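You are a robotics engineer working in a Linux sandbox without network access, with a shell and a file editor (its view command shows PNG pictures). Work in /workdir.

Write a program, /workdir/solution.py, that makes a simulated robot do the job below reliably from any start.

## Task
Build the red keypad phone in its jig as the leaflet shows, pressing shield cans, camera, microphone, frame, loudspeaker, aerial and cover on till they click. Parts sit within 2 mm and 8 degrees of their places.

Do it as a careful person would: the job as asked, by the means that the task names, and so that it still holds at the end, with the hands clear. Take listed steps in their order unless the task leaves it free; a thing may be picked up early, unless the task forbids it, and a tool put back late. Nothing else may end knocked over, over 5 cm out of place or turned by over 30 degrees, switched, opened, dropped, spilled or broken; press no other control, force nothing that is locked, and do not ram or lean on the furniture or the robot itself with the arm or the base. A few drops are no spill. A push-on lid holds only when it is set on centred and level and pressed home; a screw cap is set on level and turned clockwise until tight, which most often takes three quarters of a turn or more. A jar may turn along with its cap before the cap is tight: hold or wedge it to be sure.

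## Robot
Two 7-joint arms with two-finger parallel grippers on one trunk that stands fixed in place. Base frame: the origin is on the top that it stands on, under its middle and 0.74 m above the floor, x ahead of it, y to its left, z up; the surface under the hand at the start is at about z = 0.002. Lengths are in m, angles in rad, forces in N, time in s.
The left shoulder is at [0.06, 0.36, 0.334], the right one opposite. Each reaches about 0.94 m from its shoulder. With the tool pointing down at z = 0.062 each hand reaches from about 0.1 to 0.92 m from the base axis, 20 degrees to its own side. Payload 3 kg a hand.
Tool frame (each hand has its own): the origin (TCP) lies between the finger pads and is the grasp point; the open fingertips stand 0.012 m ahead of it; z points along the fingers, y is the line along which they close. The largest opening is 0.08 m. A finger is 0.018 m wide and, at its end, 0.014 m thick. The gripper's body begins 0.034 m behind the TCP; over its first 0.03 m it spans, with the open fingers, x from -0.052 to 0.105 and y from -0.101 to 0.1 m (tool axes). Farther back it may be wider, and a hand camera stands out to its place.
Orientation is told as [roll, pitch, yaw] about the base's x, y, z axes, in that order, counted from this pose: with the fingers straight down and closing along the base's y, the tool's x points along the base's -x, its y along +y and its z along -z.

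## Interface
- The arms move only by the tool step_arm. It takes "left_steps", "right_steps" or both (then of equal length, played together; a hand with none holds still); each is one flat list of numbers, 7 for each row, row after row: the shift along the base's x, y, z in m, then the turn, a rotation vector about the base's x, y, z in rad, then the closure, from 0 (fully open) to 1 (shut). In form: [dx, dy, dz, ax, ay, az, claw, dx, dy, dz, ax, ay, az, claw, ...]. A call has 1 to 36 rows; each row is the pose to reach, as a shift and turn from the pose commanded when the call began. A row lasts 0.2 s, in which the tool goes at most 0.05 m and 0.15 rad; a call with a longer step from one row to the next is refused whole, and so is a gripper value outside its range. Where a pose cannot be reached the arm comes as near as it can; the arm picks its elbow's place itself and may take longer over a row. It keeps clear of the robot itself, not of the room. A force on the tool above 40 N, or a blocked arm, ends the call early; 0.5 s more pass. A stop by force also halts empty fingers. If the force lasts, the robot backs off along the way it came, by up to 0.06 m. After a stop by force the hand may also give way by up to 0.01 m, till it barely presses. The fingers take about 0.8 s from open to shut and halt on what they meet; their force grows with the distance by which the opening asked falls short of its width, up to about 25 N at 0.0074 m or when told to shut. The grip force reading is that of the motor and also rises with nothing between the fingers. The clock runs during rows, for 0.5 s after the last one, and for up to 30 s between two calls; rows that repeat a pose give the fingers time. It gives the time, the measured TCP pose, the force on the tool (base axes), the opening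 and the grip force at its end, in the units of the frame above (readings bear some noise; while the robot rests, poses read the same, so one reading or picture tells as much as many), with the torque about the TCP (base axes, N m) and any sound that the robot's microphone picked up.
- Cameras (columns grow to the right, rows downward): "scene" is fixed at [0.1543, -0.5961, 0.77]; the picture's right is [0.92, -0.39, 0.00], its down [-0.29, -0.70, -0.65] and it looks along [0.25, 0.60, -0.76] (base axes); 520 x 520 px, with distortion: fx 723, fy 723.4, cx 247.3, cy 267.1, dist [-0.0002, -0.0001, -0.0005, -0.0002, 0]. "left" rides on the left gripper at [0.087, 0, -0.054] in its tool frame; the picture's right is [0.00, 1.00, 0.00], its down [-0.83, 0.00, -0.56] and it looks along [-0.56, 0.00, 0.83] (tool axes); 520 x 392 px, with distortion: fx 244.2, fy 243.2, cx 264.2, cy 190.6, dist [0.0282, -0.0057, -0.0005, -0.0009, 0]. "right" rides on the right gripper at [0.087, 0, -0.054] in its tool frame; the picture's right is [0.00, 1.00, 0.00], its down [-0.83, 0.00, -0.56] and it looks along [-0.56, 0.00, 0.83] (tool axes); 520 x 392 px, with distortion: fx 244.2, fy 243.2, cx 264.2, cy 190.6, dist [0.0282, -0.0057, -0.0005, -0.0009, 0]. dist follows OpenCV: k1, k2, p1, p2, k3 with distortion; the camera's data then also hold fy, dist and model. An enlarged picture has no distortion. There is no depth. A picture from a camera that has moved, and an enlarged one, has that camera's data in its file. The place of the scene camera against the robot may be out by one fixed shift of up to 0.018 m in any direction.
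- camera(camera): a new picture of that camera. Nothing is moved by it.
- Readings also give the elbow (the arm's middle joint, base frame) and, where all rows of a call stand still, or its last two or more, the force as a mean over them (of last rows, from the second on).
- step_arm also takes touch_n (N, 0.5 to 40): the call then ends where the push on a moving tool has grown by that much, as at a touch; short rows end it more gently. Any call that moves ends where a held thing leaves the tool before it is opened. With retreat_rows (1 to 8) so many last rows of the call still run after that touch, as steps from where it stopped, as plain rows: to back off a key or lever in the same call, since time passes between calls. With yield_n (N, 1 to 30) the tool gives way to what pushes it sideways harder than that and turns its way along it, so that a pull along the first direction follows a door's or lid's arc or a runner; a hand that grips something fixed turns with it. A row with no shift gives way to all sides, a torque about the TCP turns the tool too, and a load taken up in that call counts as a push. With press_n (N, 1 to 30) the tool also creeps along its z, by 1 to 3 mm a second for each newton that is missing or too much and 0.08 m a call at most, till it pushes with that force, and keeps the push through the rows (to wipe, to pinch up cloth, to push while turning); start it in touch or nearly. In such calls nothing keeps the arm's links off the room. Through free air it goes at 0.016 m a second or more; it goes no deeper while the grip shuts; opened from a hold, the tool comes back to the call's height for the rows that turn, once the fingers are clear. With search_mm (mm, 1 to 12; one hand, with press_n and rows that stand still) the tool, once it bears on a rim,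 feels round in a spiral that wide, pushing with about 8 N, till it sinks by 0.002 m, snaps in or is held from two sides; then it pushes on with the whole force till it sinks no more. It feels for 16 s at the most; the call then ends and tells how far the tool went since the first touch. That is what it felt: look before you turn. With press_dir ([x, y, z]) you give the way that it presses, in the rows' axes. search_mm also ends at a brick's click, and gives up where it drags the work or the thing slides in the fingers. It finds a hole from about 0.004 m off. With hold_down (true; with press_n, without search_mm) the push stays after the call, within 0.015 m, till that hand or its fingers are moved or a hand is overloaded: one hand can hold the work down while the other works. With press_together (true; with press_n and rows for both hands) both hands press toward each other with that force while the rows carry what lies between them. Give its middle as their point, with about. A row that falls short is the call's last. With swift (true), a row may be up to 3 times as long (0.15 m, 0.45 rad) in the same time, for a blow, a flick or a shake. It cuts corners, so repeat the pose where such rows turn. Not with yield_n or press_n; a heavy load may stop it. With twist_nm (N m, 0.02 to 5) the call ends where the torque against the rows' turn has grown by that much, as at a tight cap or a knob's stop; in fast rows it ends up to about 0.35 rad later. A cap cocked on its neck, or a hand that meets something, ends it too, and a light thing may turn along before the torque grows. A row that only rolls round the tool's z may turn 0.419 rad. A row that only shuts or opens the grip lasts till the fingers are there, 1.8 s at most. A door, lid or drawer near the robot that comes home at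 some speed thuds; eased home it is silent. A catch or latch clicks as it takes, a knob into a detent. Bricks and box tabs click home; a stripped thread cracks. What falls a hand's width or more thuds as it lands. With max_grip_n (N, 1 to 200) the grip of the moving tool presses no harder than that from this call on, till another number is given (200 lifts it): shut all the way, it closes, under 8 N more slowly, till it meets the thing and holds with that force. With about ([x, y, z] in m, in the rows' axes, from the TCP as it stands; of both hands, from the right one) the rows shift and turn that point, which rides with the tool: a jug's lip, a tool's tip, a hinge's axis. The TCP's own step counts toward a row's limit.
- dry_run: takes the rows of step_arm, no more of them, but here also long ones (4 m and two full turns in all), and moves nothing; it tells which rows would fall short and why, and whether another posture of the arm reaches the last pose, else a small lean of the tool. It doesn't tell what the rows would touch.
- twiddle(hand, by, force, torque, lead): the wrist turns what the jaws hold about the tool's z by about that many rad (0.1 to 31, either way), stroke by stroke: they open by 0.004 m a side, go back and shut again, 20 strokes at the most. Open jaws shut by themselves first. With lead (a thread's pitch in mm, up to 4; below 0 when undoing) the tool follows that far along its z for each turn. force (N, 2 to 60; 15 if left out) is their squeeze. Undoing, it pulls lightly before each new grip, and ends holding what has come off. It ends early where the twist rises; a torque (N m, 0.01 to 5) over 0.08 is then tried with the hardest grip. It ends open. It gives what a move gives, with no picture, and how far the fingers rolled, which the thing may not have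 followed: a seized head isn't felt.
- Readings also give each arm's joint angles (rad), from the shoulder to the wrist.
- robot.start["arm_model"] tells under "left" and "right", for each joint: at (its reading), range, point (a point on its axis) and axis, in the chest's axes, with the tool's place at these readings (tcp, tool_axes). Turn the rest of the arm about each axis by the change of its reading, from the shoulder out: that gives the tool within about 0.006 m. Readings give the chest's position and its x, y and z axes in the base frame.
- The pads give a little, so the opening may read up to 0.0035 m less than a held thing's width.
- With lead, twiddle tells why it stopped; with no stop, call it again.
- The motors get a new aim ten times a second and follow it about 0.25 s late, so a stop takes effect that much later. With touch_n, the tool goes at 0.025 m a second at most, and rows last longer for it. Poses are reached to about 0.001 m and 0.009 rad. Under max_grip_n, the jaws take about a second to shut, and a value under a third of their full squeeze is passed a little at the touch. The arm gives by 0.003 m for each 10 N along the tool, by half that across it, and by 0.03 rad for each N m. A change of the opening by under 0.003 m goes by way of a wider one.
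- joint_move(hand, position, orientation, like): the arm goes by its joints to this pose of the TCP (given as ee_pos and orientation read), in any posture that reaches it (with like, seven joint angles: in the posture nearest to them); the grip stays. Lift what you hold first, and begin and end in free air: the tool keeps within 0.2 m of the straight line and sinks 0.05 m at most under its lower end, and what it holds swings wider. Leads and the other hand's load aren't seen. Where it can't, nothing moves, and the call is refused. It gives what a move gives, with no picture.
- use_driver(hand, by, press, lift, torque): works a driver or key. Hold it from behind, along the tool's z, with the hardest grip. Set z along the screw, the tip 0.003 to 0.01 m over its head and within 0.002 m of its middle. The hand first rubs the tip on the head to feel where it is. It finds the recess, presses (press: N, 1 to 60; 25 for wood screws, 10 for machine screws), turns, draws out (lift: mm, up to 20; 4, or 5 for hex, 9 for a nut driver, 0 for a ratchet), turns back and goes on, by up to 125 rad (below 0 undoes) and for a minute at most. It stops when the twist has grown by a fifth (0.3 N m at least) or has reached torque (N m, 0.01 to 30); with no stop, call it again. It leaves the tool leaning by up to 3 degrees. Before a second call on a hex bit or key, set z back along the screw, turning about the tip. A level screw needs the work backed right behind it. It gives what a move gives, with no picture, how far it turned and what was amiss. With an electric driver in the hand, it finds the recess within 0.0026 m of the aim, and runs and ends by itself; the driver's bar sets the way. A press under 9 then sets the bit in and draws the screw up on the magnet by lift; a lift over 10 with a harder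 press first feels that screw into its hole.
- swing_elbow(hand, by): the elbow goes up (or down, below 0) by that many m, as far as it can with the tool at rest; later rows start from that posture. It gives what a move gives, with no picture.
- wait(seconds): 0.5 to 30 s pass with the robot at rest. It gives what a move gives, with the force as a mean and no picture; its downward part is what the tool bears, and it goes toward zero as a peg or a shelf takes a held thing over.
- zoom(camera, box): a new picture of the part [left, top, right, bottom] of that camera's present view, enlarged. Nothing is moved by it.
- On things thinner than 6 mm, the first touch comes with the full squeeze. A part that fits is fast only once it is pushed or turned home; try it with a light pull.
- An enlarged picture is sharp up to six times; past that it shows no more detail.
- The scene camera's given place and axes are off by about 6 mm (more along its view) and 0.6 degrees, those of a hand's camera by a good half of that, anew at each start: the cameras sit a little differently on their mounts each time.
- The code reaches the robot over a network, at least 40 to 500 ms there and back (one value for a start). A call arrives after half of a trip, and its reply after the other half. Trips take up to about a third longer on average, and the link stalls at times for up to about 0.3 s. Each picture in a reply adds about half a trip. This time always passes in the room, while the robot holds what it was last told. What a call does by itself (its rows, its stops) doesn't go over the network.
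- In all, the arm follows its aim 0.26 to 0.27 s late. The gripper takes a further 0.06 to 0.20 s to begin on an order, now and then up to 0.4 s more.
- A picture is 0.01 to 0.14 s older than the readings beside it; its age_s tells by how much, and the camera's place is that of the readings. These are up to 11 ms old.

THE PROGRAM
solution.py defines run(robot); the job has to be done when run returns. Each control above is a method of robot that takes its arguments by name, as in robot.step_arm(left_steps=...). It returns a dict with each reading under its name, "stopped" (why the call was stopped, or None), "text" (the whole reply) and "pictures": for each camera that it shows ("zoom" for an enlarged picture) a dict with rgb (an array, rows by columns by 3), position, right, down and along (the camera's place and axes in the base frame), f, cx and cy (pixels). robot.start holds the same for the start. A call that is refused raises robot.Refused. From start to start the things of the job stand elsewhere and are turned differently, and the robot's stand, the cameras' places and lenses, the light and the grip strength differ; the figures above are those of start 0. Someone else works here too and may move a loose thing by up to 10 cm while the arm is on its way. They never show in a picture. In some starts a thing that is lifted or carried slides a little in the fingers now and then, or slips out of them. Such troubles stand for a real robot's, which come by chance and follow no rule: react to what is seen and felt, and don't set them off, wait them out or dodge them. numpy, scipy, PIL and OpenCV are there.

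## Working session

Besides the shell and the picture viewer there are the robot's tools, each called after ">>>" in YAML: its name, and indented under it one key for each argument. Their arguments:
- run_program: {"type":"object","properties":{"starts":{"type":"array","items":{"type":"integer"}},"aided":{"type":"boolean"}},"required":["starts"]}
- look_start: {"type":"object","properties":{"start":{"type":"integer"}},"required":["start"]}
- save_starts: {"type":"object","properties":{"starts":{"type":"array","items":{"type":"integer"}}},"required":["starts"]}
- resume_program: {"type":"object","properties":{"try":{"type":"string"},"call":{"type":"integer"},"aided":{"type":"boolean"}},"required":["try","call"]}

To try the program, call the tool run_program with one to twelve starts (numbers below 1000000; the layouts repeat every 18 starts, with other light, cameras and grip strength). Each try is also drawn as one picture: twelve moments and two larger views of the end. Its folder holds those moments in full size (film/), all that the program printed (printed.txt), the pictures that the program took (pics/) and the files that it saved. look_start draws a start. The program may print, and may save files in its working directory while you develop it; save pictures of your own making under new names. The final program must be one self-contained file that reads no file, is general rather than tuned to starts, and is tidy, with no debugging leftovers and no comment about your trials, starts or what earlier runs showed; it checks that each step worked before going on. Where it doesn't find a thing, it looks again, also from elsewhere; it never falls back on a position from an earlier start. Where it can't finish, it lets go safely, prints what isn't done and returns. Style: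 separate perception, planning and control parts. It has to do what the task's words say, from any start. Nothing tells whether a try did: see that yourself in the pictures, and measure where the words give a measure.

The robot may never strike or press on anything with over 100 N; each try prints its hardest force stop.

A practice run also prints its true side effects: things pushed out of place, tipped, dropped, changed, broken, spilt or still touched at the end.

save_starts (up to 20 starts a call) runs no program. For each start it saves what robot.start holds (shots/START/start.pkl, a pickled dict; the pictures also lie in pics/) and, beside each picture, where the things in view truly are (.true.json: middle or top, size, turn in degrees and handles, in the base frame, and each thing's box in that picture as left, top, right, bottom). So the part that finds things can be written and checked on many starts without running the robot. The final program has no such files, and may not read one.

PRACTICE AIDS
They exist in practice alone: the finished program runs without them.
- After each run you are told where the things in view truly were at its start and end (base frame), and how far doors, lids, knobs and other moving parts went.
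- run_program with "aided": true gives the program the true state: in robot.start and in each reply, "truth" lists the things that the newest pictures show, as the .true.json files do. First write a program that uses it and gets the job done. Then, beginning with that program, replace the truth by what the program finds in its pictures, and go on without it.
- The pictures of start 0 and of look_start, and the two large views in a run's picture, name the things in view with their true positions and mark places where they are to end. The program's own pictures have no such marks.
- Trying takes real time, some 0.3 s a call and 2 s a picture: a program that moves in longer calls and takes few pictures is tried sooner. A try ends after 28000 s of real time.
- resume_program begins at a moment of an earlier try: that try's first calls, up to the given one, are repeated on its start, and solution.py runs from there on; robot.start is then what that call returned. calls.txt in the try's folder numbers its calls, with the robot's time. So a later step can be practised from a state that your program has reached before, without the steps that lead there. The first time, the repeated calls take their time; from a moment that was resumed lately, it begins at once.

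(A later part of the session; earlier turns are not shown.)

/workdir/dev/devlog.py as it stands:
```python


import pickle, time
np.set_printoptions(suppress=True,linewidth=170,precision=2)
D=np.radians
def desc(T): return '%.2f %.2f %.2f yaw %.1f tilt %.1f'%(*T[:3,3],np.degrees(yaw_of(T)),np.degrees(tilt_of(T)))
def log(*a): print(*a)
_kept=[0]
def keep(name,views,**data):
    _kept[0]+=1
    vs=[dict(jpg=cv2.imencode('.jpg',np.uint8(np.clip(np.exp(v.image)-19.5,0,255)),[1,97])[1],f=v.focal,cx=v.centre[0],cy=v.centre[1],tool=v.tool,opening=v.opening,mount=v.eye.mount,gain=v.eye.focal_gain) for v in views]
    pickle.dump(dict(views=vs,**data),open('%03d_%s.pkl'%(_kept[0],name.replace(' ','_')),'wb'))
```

```bash
cd /workdir; head -50 runs/028_start0/printed.txt | cut -c1-200; ls runs/028_start0 | head -40; grep -n "joint_move" runs/028_start0/calls.txt | sed -n 60,100p | cut -c1-260
```

```text
calibrated right 9 ('314.99 20.10 2.00 yaw -90.0 tilt 0.0', 'sup 0.84') [ 2.64 -1.28 -1.13] [ 2.66 -3.91 -0.81] 1.0032 [0.17 0.17 0.21]
calibrated left 9 ('315.15 19.98 2.00 yaw -90.1 tilt 0.0', 'sup 0.83') [ 0.52  1.15 -5.21] [ 0.08 -1.58  5.94] 0.9996 [0.23 0.17 0.19]
== front shell clock 69.2
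  plan front shell 536.20 315.81 2.00 yaw -115.3 tilt 0.0 direct ('left', 0, 'cost 0.4 open 59 turn 0', '0.00 0.00 13.80 yaw 90.0 tilt 0.0')
   steep ['0.57', '0.18'] -0.43 0.05 0.00 yaw -0.0 tilt 0.0
   found 536.20 316.10 2.51 yaw -115.3 tilt 0.5 sup 0.79 like 0.98
  plan front shell 536.20 316.10 2.51 yaw -115.3 tilt 0.5 direct ('left', 0, 'cost 0.4 open 59 turn 0', '0.00 0.00 13.80 yaw 90.0 tilt 0.0')
   before grip [-0.05  0.48  0.  ] sup 0.81 F -0.3
   held [-0.2   0.28 -0.1 ] [ 0.19  0.13 -0.2 ] sup 0.82 w 53.40
   held [-0.04  0.49  0.27] [-0.89  0.22  1.  ] sup 0.80 w 53.60
   release at [0. 0. 0.] F 1.8
   RESULT front shell [-0.17  0.34  0.7 ] [ 0.05 -0.48 -0.22] misfit 0.53 0.97 sup 0.80 like 0.98
== earpiece clock 121.1
  plan earpiece 329.49 -62.47 13.10 yaw -90.9 tilt 0.0 direct ('left', 0, 'cost 4.0 open 20 turn 0', '0.00 -4.80 12.90 yaw -90.0 tilt 0.0')
   steep ['0.86', '0.07', '0.05'] -0.37 0.41 0.00 yaw 179.7 tilt 0.0
   found 330.22 -62.04 14.33 yaw -91.4 tilt 2.2 sup 0.91 like 1.00
  plan earpiece 330.22 -62.04 14.33 yaw -91.4 tilt 2.2 direct ('left', 0, 'cost 4.0 open 20 turn 0', '0.00 -4.80 12.90 yaw 90.0 tilt 0.0')
   before grip [-0.2  -0.07 -0.  ] sup 0.90 F 0.5
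   held [-0.24  0.01  0.6 ] [-0.25 -0.48 -0.37] sup 0.89 w 14.40
   held [ 0.  0. -0.] [ 0.49 -0.02  0.4 ] sup 0.93 w 14.40
   release at [-0.    0.    3.65] F 0.5
   host front shell -0.20 0.14 -0.15 yaw -0.0 tilt 0.0 sup 0.78 vis 0.53 z 12.55
   RESULT earpiece [-0.19 -0.23  0.64] [-0.34 -0.51  0.67] misfit 0.35 0.72 sup 0.87 like 0.96
== display clock 149.7
  plan display 266.88 240.54 13.10 yaw -118.3 tilt 0.0 direct ('left', 1, 'cost 7.2 open 64 turn 0', '0.00 0.00 13.00 yaw 0.0 tilt 0.0')
   steep ['0.78', '0.11', '0.06'] 0.44 0.23 0.00 yaw -0.1 tilt 0.0
   found 266.93 240.30 14.53 yaw -118.3 tilt 0.3 sup 0.85 like 0.97
  plan display 266.93 240.30 14.53 yaw -118.3 tilt 0.3 direct ('left', 1, 'cost 7.2 open 64 turn 0', '0.00 0.00 13.00 yaw 0.0 tilt 0.0')
   before grip [ 0.14 -0.1  -0.  ] sup 0.78 F 0.0
   held [ 0.57 -0.14 -0.34] [ 0.28  0.27 -0.07] sup 0.77 w 58.30
refused it found no way there; nothing moved
refused it found no way there; nothing moved
refused it found no way there; nothing moved
refused it found no way there; nothing moved
the left hand finds no way
  plan display 266.24 239.76 41.68 yaw -118.4 tilt 0.0 direct ('left', 1, 'cost 7.1 open 64 turn 0', '0.00 0.00 13.00 yaw 0.0 tilt 0.0')
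   steep ['0.05', '0.05'] 0.18 35.31 -0.30 yaw 179.7 tilt 0.0
  plan display 266.23 239.94 13.10 yaw -118.3 tilt 0.0 direct ('left', 1, 'cost 7.2 open 64 turn 0', '0.00 0.00 13.00 yaw 0.0 tilt 0.0')
   steep ['0.80', '0.12', '0.07'] -0.34 0.14 0.00 yaw -0.0 tilt 0.0
   found 266.74 240.28 14.57 yaw -118.3 tilt 0.4 sup 0.88 like 0.97
  plan display 266.74 240.28 14.57 yaw -118.3 tilt 0.4 direct ('left', 1, 'cost 7.2 open 64 turn 0', '0.00 0.00 13.00 yaw 0.0 tilt 0.0')
   before grip [-0.06  0.09 -0.  ] sup 0.79 F -0.1
   held [ 0.34 -0.07 -0.19] [-0.06  0.42 -0.13] sup 0.76 w 58.50
refused it found no way there; nothing moved
refused it found no way there; nothing moved
refused it found no way there; nothing moved
refused it found no way there; nothing moved
the left hand finds no way
  plan display 266.78 240.21 41.89 yaw -118.4 tilt 0.0 direct ('left', 1, 'cost 7.1 open 64 turn 0', '0.00 0.00 13.00 yaw 0.0 tilt 0.0')
   steep ['0.05', '0.04'] 0.53 35.23 -0.18 yaw -180.0 tilt 0.0
001_calibration_right.pkl
002_calibration_left.pkl
003_found_front_shell.pkl
004_held_front_shell.pkl
005_held_front_shell.pkl
006_set_front_shell.pkl
007_found_earpiece.pkl
008_held_earpiece.pkl
009_held_earpiece.pkl
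010_set_earpiece.pkl
011_found_display.pkl
012_held_display.pkl
013_missing_display.pkl
014_found_display.pkl
015_held_display.pkl
016_missing_display.pkl
017_found_display.pkl
018_held_display.pkl
019_missing_display.pkl
020_found_display.pkl
021_held_display.pkl
022_missing_display.pkl
023_found_display.pkl
024_held_display.pkl
025_missing_display.pkl
026_found_display.pkl
027_held_display.pkl
calls.txt
film
film.png
pics
printed.txt
solution.py
128:128 136.0 s joint_move
129:129 136.8 s joint_move
133:133 140.2 s joint_move
134:134 141.1 s joint_move
136:136 142.4 s joint_move
137:137 143.2 s joint_move
139:139 144.2 s joint_move
142:142 146.1 s joint_move
143:143 146.9 s joint_move
147:147 149.7 s joint_move
150:150 155.7 s joint_move
152:152 158.1 s joint_move
154:154 159.5 s joint_move
156:156 161.7 s joint_move
157:157 162.7 s joint_move
159:159 163.7 s joint_move
160:160 164.6 s joint_move
164:164 168.2 s joint_move
165:165 169.4 s joint_move
168:168 174.8 s joint_move
169:169 175.8 s joint_move
170:170 177.1 s joint_move
171:171 178.8 s joint_move
173:173 180.7 s joint_move
179:179 187.8 s joint_move
181:181 190.2 s joint_move
183:183 191.7 s joint_move
185:185 193.9 s joint_move
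186:186 194.9 s joint_move
190:190 198.6 s joint_move
191:191 199.8 s joint_move
194:194 205.2 s joint_move
195:195 206.3 s joint_move
196:196 208.2 s joint_move
198:198 210.1 s joint_move
204:204 217.3 s joint_move
206:206 219.7 s joint_move
208:208 221.2 s joint_move
210:210 223.3 s joint_move
211:211 224.3 s joint_move
213:213 225.4 s joint_move
```

```bash
cd /workdir && ls && wc -l src/*.py && cat dev/build.sh
```

```text
__pycache__
dev
pics
runs
shots
solution.py
src
start0
surveys
tmp
   91 src/a_base.py
  265 src/b_models.py
   94 src/b_parts.py
  273 src/c_see.py
  161 src/d_find.py
  171 src/d_survey.py
   95 src/e_kin.py
  159 src/f_plan.py
  231 src/f_task.py
  202 src/g_hand.py
  334 src/h_job.py
 2076 total
#!/bin/bash
# dev/build.sh [extra files] : concatenates src (a..g unless ALL=1) + dev helpers + extras into solution.py
cd /workdir; cat src/[a-z]_*.py dev/devlog.py "$@" > solution.py; python -m py_compile solution.py
```

```bash
cd /workdir && cat src/g_hand.py src/h_job.py
```

```text
# ======================================================================================
# Control
# ======================================================================================

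BLOCKED = 6.0  # newtons against the fingers where they should be free


class Trouble(Exception):
    """A step did not work; the job looks again and tries anew."""


class Link:
    """Makes the calls to the robot, and keeps the latest readings and what was heard."""

    def __init__(self, robot):
        self.robot, self.reply, self.sounds = robot, robot.start, []

    def call(self, control, **arguments):
        reply = getattr(self.robot, control)(**arguments)
        self.sounds += [sound.strip() for sound in (reply.get("heard") or "").split(",") if sound]
        if "clock" in reply and "left_ee_pos" in reply:
            self.reply = reply
        return reply


class Hand:
    """One arm with its gripper and camera."""

    def __init__(self, side, link, room):
        self.side, self.link = side, link
        chest = np.eye(4)
        chest[:3, :3] = Rotation.from_matrix(np.array(link.reply["chest axes"]).T).as_matrix()
        chest[:3, 3] = 1000 * np.array(link.reply["chest position"])
        self.planner = Planner(Kinematics(link.reply["arm_model"][side], chest), room, chest[:3, 3])
        self.eye = Eye()
        self.asked_opening = FULL_OPENING
        self.reluctance = 0.0  # to use this hand rather than the other

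    def reading(self, name):
        return np.array(self.link.reply[f"{self.side}_{name}"])

    @property
    def joints(self):
        return self.reading("joint angles")

    @property
    def tool(self):
        turn = Rotation.from_euler("xyz", self.reading("orientation")).as_rotvec()
        return pose(1000 * self.reading("ee_pos"), turn) @ FINGERS_DOWN

    @property
    def yaw(self):
        return yaw_of(self.tool @ FINGERS_DOWN)

    @property
    def opening(self):
        return 1000 * float(self.reading("width"))

    @property
    def push(self):
        return float(self.reading("contact_force")[2])

    def rows(self, shifts, openings=None, **options):
        """Runs rows of shifts from the present pose, without turning."""
        openings = np.broadcast_to(self.asked_opening if openings is None else openings, len(shifts))
        rows = np.c_[np.array(shifts) / 1000, np.zeros((len(shifts), 3)), np.clip(1 - openings / FULL_OPENING, 0, 1)]
        self.asked_opening = openings[-1]
        return self.link.call("step_arm", **{f"{self.side}_steps": rows.ravel().tolist()}, **options)["stopped"]

    def shift(self, shift, pace=45.0, **options):
        """Moves in a straight line, by the pace in each row. Tells why it stopped, if it did."""
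        count = int(np.linalg.norm(shift) / pace) + 1
        return self.rows(np.arange(1, count + 1)[:, None] / count * np.array(shift), **options)

    def set_opening(self, opening, rows=1):
        if abs(opening - self.asked_opening) > 0.5:
            self.rows(np.zeros((rows, 3)), np.linspace(self.opening, min(opening, FULL_OPENING), rows + 1)[1:])

    def move_joints(self, T, like):
        """One even turn of the joints. False if the robot refuses it."""
        orientation = Rotation.from_matrix((T @ FINGERS_DOWN)[:3, :3]).as_euler("xyz")
        try:
            reply = self.link.call("joint_move", hand=self.side, position=(T[:3, 3] / 1000).tolist(),
                                   orientation=orientation.tolist(), like=np.array(like).tolist())
        except self.link.robot.Refused as refusal:
            log("refused", refusal)
            return False
        if reply["stopped"]:
            raise Trouble(reply["stopped"])
        return True

    def move_near(self, T):
        """A short move that keeps the arm's posture."""
        if not self.move_joints(T, self.joints):
            stopped = self.shift(T[:3, 3] - self.tool[:3, 3], pace=5)
            if stopped:
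                raise Trouble(stopped)

    def rise(self):
        if self.tool[2, 3] < TRAVEL_HEIGHT - 6:
            self.move_near(at_height(self.tool, TRAVEL_HEIGHT))

    def go(self, *poses):
        """Travels to the first pose, in a posture from which the others can be reached."""
        if np.abs(poses[0] - self.tool)[:3, :3].max() < 0.1 and np.linalg.norm(poses[0][:3, 3] - self.tool[:3, 3]) < 2:
            return
        self.rise()
        for _ in range(3):
            start = self.joints
            for way in self.planner.routes(start, poses):
                tools = list(self.planner.kinematics.forward(way[:-1])[2]) if len(way) > 1 else []
                if all(self.move_joints(T, q) for T, q in zip(tools + [poses[0]], way)):
                    return
                if np.abs(self.joints - start).max() > 0.05:
                    break
            else:
                break
        raise Trouble(f"the {self.side} hand finds no way")

    def settle(self, T, tolerance=0.35, tries=6):
        """Moves to a near pose, anew until the arm happens to land within the tolerance."""
        for attempt in range(tries):
            if attempt:
                self.move_near(raised(T, 2.5))
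            self.move_near(T)
            if self.push > BLOCKED:
                raise Trouble(f"the {self.side} hand meets something")
            within = tolerance + 0.03 * attempt
            if np.abs(self.tool - T)[:3, 3].max() < within + 0.2 and np.abs(self.steady_tool() - T)[:3, 3].max() < within:
                return

    def steady_tool(self):
        return self.zoom(PICTURE / 2, 6).tool

    def holds(self, width, squeeze):
        return width - squeeze + 0.7 < self.opening < width + 2.5 and self.reading("grasp_force") > 1.5

    def press(self, most):
        """Presses down in small steps until a click is heard or the force is reached. Tells whether it clicked."""
        heard = len(self.link.sounds)
        self.link.call("wait", seconds=0.5)
        idle = self.push
        for _ in range(20):
            self.rows([(0, 0, -0.45), (0, 0, -0.9), (0, 0, -0.9), (0, 0, -0.9)])
            log("    press z %.2f F %.1f" % (self.tool[2, 3] - TIP, self.push - idle), self.link.sounds[heard:])
            if "snap" in self.link.sounds[heard:] or self.push - idle > most - 2:
                break
        return "snap" in self.link.sounds[heard:]

    def zoom(self, middle, power):
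        half = PICTURE / 2 / power
        middle = np.clip(middle, half, PICTURE - half)
        box = np.clip(np.r_[middle - half, middle + half], 0, np.tile(PICTURE, 2))
        picture = self.link.call("zoom", camera=self.side, box=box.tolist())["pictures"]["zoom"]
        if power == 1:
            self.eye.balance(picture["rgb"])
        return View(picture, self.eye, self.eye.tool_pose(picture, self.tool), self.opening)

    def look(self, point, radius):
        """A picture of a ball round the point."""
        local = apply(inverse(self.tool @ self.eye.mount), point)
        middle = PICTURE / 2 + NOMINAL_FOCAL * local[:2] / local[2]
        return self.zoom(middle, np.clip(PICTURE[1] / 2 * local[2] / NOMINAL_FOCAL / (radius + 0.03 * local[2]), 1.05, 6))

    def overview(self):
        """The whole picture, and four enlarged ones that cover the bench below."""
        return self.zoom(PICTURE / 2, 1), [self.zoom(np.array(middle), 2.6)
                                           for middle in itertools.product((166, 358), (76, 218))]


class Arms:
    """Both hands. One works while the other waits out of the way."""

    def __init__(self, link, room):
        self.hands = [Hand(side, link, room) for side in ("left", "right")]
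        self.unfit = []

    def other(self, hand):
        return self.hands[hand is self.hands[0]]

    def free(self):
        """The hands, for planning as if each had the bench to itself."""
        for hand in self.hands:
            hand.planner.other = NOBODY
        return self.hands

    def park(self, hand):
        other = self.other(hand)
        hand.planner.other = other.planner.body(other.joints)
        T = parking_pose(hand)
        if T is not None and np.linalg.norm(T[:3, 3] - hand.tool[:3, 3]) > 20:
            hand.go(T)

    def use(self, hand):
        other = self.other(hand)
        if hand.reluctance or not other.reluctance:
            self.park(other)
        hand.planner.other = other.planner.body(other.joints)
        hand.reluctance, other.reluctance = 0.0, 1.5 + 20 * (other in self.unfit)
        return hand


# ======================================================================================
# The job
# ======================================================================================

WALLS = (425.0, 525.0)  # the far and the left wall are no nearer than this to the jig's middle
LEAFLET = 170.0  # nor is the leaflet's foot
CLICK_RISE = 1.5  # a part lies this much higher before it has clicked


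class Builder:
    def __init__(self, robot):
        self.link, self.room, self.bench = Link(robot), Room(), Bench()
        self.arms = Arms(self.link, self.room)

    # ---------------------------------------------------------------- looking round

    def assume_room(self, far_wall, left_wall, leaflet):
        slope = LEAFLET_SLOPE * (self.room.ground[..., 0] - leaflet)
        self.room.furnish(far_wall, left_wall, np.clip(slope, 0, TALLEST))

    def overview(self, x, y):
        """A wide picture and a function that makes the sheet of the enlarged ones; None where no hand gets there."""
        choice = station(self.arms.free(), x, y)
        if choice is None:
            return None
        hand = self.arms.use(choice[0])
        hand.set_opening(FULL_OPENING)
        hand.go(choice[1])
        return hand.overview()

    @staticmethod
    def sheet(tiles):
        return Sheet(tiles, tiles[0].camera[:3, 3] + [10, 0, 0], np.array([220, 300]), 0.55)

    def survey(self):
        """Finds the jig, looks at the whole bench, calibrates the cameras, and finds all that lies there."""
        left, right = (hand.tool[1, 3] for hand in self.arms.hands)
        for hand in self.arms.hands:
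            hand.shift((min(0, 400 - hand.tool[0, 3]), 0, 380 - hand.tool[2, 3]))
        self.assume_room(690, max(left + 150, 530), 430)
        looks = []
        for aside in (50, -200, 250, 50):
            look = self.overview(250, (left + right) / 2 + aside)
            looks += [look] if look else []
            if look and self.bench.find_jig([self.sheet(look[1])]):
                break
        else:
            raise Trouble("the jig is not to be seen")
        x, y = self.bench.jig.pose[:2, 3]
        self.assume_room(x + WALLS[0], y + WALLS[1], x + LEAFLET)
        looks += filter(None, [self.overview(x + dx, y + dy) for dx, dy in STATIONS[:-1]])
        for hand in sorted(self.arms.hands, key=lambda hand: hand.reluctance):
            self.calibrate(hand)
        self.bench.take_stock([self.sheet(tiles) for _, tiles in looks])
        self.bench.ground = Ground([wide for wide, _ in looks])
        heights = self.bench.ground.tall_things(self.bench.things(), self.room.ground)
        self.room.furnish(x + WALLS[0], y + WALLS[1], heights)

    def calibrate(self, hand):
        jig = self.bench.jig
        self.arms.free()
        poses, views = calibration_poses(hand, jig), []
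        for T in poses if len(poses) > 2 else []:
            self.arms.use(hand).go(T)
            if not len(hand.eye.blues):
                hand.zoom(PICTURE / 2, 1)
            views.append(hand.look(jig.pose[:3, 3] + 10 * UP, 75))
        result = calibrate(jig.model, jig.pose, views) if views else None
        log("calibrated", hand.side, len(views), result and (desc(result.pose), "sup %.2f" % result.support), (inverse(NOMINAL_MOUNT) @ hand.eye.mount)[:3, 3], 1000 * rotvec(inverse(NOMINAL_MOUNT) @ hand.eye.mount), "%.4f" % hand.eye.focal_gain, np.std(hand.eye.differences or [[0]], axis=0)[:3])
        keep("calibration_" + hand.side, views, jig=jig.pose)
        if result and result.support > 0.5:
            jig.pose = result.pose
        else:
            self.arms.unfit.append(hand)
            hand.reluctance += 20

    def search(self, part):
        """Looks for a part that is not where it was thought to be: near there first, then everywhere."""
        middle = self.bench.jig.pose[:2, 3]
        near = middle if part.pose is None else part.pose[:2, 3]
        sheets = []
        for spot in sorted(middle + np.array(STATIONS), key=lambda spot: np.linalg.norm(spot - near)):
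            look = self.overview(*spot)
            if look:
                sheets.insert(0, self.sheet(look[1]))
                if self.bench.find_part(part, sheets[:1], 0.5):
                    return
        if not self.bench.find_part(part, sheets, 0.2):
            raise Trouble(f"the {part.name} is not to be seen")

    # ---------------------------------------------------------------- measuring

    def look_down(self, hand, point, yaw):
        T = vantage(hand, point, yaw, 205, 0.17)
        if T is None:
            raise Trouble(f"the {hand.side} hand cannot look there")
        hand.go(T)

    @staticmethod
    def look_at(hand, part, T, spare=3.0):
        return hand.look(apply(T, (0, 0, part.model.size[2] / 2)), min(1.1 * part.model.radius + spare, 70 + spare))

    def pin_down(self, part, hand, yaw):
        """Measures a loose part from two sides. Returns the pictures; None if it lies elsewhere."""
        model, thought = part.model, part.pose
        hand.set_opening(FULL_OPENING)
        self.look_down(hand, thought[:3, 3], yaw)
        views = [self.look_at(hand, part, thought, 14)]
        leads = sightings(model, [close_sheet(views[0], model, thought, 16)], thought[2, 3])
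        log("   steep", ["%.2f" % score for score, _ in leads], leads and desc(inverse(thought) @ leads[0][1]))
        if leads and leads[0][0] > 0.12:
            T = model.turned_to(leads[0][1], yaw_of(thought))
            side_view = vantage(hand, T[:3, 3], yaw, 115, 0.7)
            if side_view is None:
                raise Trouble(f"the {hand.side} hand cannot look at the {part.name}")
            hand.go(side_view)
            views.append(self.look_at(hand, part, T, 10))
            result = measure(model, T, views, self.bench.neighbours(part, T))
            log("   found", desc(result.pose), "sup %.2f like %.2f" % (result.support, result.likeness))
            keep("found_" + part.name, views, T=T, result=result.pose)
            if result.score > 0.4:
                part.pose = model.turned_to(result.pose, yaw_of(thought))
                return views
        else:
            keep("missing_" + part.name, views, T=thought)
        if part.leads:
            part.pose = part.leads.pop(0)
        else:
            self.search(part)
        return None

    def inspect(self, hand, part, with_hosts):
        """Measures a part that has been let go at its place."""
        near, wide = [], []
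        hand.rise()
        hand.set_opening(FULL_OPENING)
        for steep in (False, True):
            if steep:
                self.look_down(hand, part.place[:3, 3], hand.yaw)
            near.append(self.look_at(hand, part, part.place, 6))
            if with_hosts:
                wide.append(hand.look(raised(self.bench.jig.pose, 20)[:3, 3], 62) if part.model.radius < 60 else near[-1])
        part.pose = None
        if with_hosts:
            self.bench.measure_hosts(wide)
        result = measure(part.model, part.place, near[::-1], self.bench.neighbours(part, part.place))
        part.pose = result.pose
        off = inverse(part.place) @ part.model.turned_to(part.pose, yaw_of(part.place))
        log("   RESULT", part.name, off[:3, 3], np.degrees(rotvec(off)), "misfit %.2f %.2f" % misfit(part), "sup %.2f like %.2f" % (result.support, result.likeness))
        keep("set_" + part.name, near + wide, place=part.place, result=result.pose, cover=[(p.name, p.pose) for p in self.bench.parts if p.fitted])
        if result.score < 0.3:
            part.pose = part.place
            raise Trouble(f"the {part.name} is not seen at its place")
        return wide

    def in_hand(self, hand, part, held):
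        """The part's pose in the tool's frame."""
        view = self.look_at(hand, part, hand.tool @ held)
        result = measure_held(part.model, view, held)
        log("   held", (inverse(held) @ result.pose)[:3, 3], np.degrees(rotvec(inverse(held) @ result.pose)), "sup %.2f" % result.support, "w %.2f" % hand.opening)
        keep("held_" + part.name, [view], held=held, result=result.pose)
        return result.pose

    # ---------------------------------------------------------------- handling

    def pick(self, part, grasp, views):
        """Grips and lifts the part; returns its pose in the tool's frame."""
        hand, tool = grasp.hand, grasp.tool_at(part.pose)
        part.failed_grasps.append(tool)
        hand.go(hover(tool), tool)
        hand.set_opening(grasp.opening)
        hand.move_near(backed(tool, 8))
        hand.settle(tool, 0.35 if part.model.radius < 60 or part.model.patches[0].z < 2 else 0.6)
        view = self.look_at(hand, part, part.pose)
        cover = self.bench.neighbours(part, part.pose)
        last = fit(part.model, part.pose, [view], 1.5, LEVEL, cover, part.pose)
        log("   before grip", (inverse(part.pose) @ last.pose)[:3, 3], "sup %.2f" % last.support, "F %.1f" % hand.push)
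        if last.support < 0.4 or apart(last.pose, part.pose) > 1.6:
            keep("moved_" + part.name, views + [view], T=part.pose)
            raise Trouble(f"the {part.name} has moved")
        lying = fit(part.model, part.pose, views + [view], 0.7, FREE, cover).pose
        held = inverse(grasp.hold) if grasp.opening > 80 else inverse(view.tool) @ lying @ flat(0, 0, 0, grasp.turn)
        hand.set_opening(max(grasp.width - grasp.grip.squeeze, 4.3), rows=8)
        hand.move_near(backed(hand.tool, 10))
        if not hand.holds(grasp.width, min(grasp.grip.squeeze, grasp.width - 4.3)):
            raise Trouble(f"the {part.name} is not in the fingers")
        part.failed_grasps.pop()
        if part.tray and lying[2, 3] > 10 and not covers(self.bench.jig.model, self.bench.jig.pose, lying[:3, 3]):
            self.bench.stands.append((part.model, at_height(levelled(lying), 13.3 - part.model.size[2])))
        return held

    def lay(self, part, grasp, held, goal):
        """Carries the part to the goal and lets it go."""
        hand, things = grasp.hand, self.bench.things(but=[part])

        def release():
            return release_pose(part, grasp, held, goal, things, self.bench.ground)

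        try:
            hand.rise()
            held = self.in_hand(hand, part, held)
            hand.go(hover(release()), release())
            hand.move_near(raised(release(), 5))
            held = self.in_hand(hand, part, held)
            hand.settle(release(), 0.33)
            log("   release at", (inverse(goal) @ release() @ held)[:3, 3], "F %.1f" % hand.push)
        finally:
            part.pose = hand.tool @ held @ flat(0, 0, 0, -grasp.turn)
        hand.set_opening(grasp.width + SPARE - 1)
        hand.move_near(raised(hand.tool, 12))

    def plan(self, part, goal, leaning=False):
        return best_grasp(part, part.pose, goal, self.arms.free(), self.bench.things(but=[part]), self.bench.ground, leaning)

    def plan_aside(self, part):
        """A grasp and a free place on the mat from which the part can be fitted."""
        things, ground, tried = self.bench.things(but=[part]), self.bench.ground, []
        if self.plan(part, None, leaning=True):
            for goal in free_places(part, part.place, self.bench.things(), ground, self.room):
                if len(tried) > 24:
                    break
                if all(apart(goal, T) > 50 or abs(wrap(yaw_of(goal) - yaw_of(T))) > 1 for T in tried):
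                    tried.append(goal)
                    onward = best_grasp(part, goal, part.place, self.arms.free(), things, ground)
                    grasp = onward and self.plan(part, goal, leaning=True)
                    if grasp:
                        return grasp, goal
        return None, None

    def move(self, part, aside=False):
        """Takes the part to its place, or else to the mat. Returns the hand if it has gone to its place."""
        views = None
        for _ in range(8):
            if part.pose is None:
                self.search(part)
            grasp, goal = None if aside else self.plan(part, part.place), part.place
            direct = grasp is not None
            if not direct:
                grasp, goal = self.plan_aside(part)
            log("  plan", part.name, desc(part.pose), "direct" if direct else "aside", grasp and (grasp.hand.side, grasp.grip.axis, "cost %.1f open %.0f turn %.0f" % (grasp.cost, grasp.opening, np.degrees(grasp.turn)), desc(grasp.hold @ grasp.skew @ FINGERS_DOWN)))
            if views and not grasp:
                raise Trouble(f"there is no way to grip the {part.name}")
            if views and grasp.hand.eye is views[0].eye:
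                self.arms.use(grasp.hand)
                self.lay(part, grasp, self.pick(part, grasp, views), goal)
                return grasp.hand if direct else None
            views = self.pin_down(part, *self.onlooker(part, grasp))
        raise Trouble(f"the {part.name} cannot be pinned down")

    def onlooker(self, part, grasp):
        """The hand that is to measure the part, and its yaw."""
        if grasp:
            return self.arms.use(grasp.hand), yaw_of(grasp.tool_at(part.pose) @ FINGERS_DOWN)
        options = [(hand.reluctance, hand, vantage(hand, part.pose[:3, 3], 0.0, 115, 0.7)) for hand in self.arms.free()]
        choice = cheapest([option for option in options if option[2] is not None])
        if choice is None:
            raise Trouble(f"the {part.name} is out of reach")
        return self.arms.use(choice[0]), yaw_of(choice[1] @ FINGERS_DOWN)

    def press(self, part):
        """Presses the part home with the shut fingers. Tells whether it clicked."""
        spot = raised(part.place, CLICK_RISE) @ pose(part.press.spot)
        yaw = np.pi / 2 if part.press.axis == ACROSS else 0
        hand, T = cheapest([(hand.reluctance + abs(wrap(yaw_of(spot) + yaw + flip - hand.yaw)) / 3, hand,
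                             spot @ tool_down(0, 0, TIP + 1.2, yaw + flip))
                            for hand in self.arms.free() for flip in (0, np.pi)])
        self.arms.use(hand).go(hover(T), T)
        hand.set_opening(0)
        hand.move_near(T)
        clicked = hand.press(part.press.force)
        hand.shift((0, 0, 8), pace=4)
        return hand, clicked

    def install(self, part):
        """One try at getting the part into its place. True once it is there."""
        if part.pose is None:
            self.search(part)
        blocker = self.bench.blocker(part)
        if blocker:
            self.move(blocker, aside=True)
            return False
        heard = len(self.link.sounds)
        hand = self.move(part)
        if hand is None:
            return False
        self.inspect(hand, part, with_hosts=not part.press)
        sideways, up = misfit(part)
        if sideways > 1.2 or up > 1.3 + CLICK_RISE * bool(part.press):
            raise Trouble(f"the {part.name} has not gone into its place")
        if part.press:
            clicked = "snap" in self.link.sounds[heard:]
            if not clicked:
                hand, clicked = self.press(part)
            self.inspect(hand, part, with_hosts=True)
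            if not clicked:
                raise Trouble(f"the {part.name} has not clicked")
        part.fitted = True
        if part.model.radius > 60:
            part.pose = levelled(part.pose)
        return True

    def let_go(self):
        for hand in self.arms.hands:
            if hand.tool[2, 3] < TRAVEL_HEIGHT - 6:
                hand.set_opening(min(hand.opening + 4, FULL_OPENING))
                hand.rise()

    def build(self):
        self.survey()
        for part in self.bench.parts:
            log("==", part.name, "clock", self.link.reply["clock"])
            for _ in range(6):
                try:
                    if self.install(part):
                        break
                except Trouble as trouble:
                    print(trouble)
                    self.let_go()
            else:
                return


def run(robot):
    builder = Builder(robot)
    try:
        builder.build()
    except Trouble as trouble:
        print(trouble)
    builder.let_go()
    for hand in builder.arms.hands:
        builder.arms.park(hand)
    missing = [part.name for part in builder.bench.loose()]
    print("Not fitted: " + ", ".join(missing) if missing else "The phone is built.")
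    log("sounds", builder.link.sounds, "clock", builder.link.reply["clock"])
```

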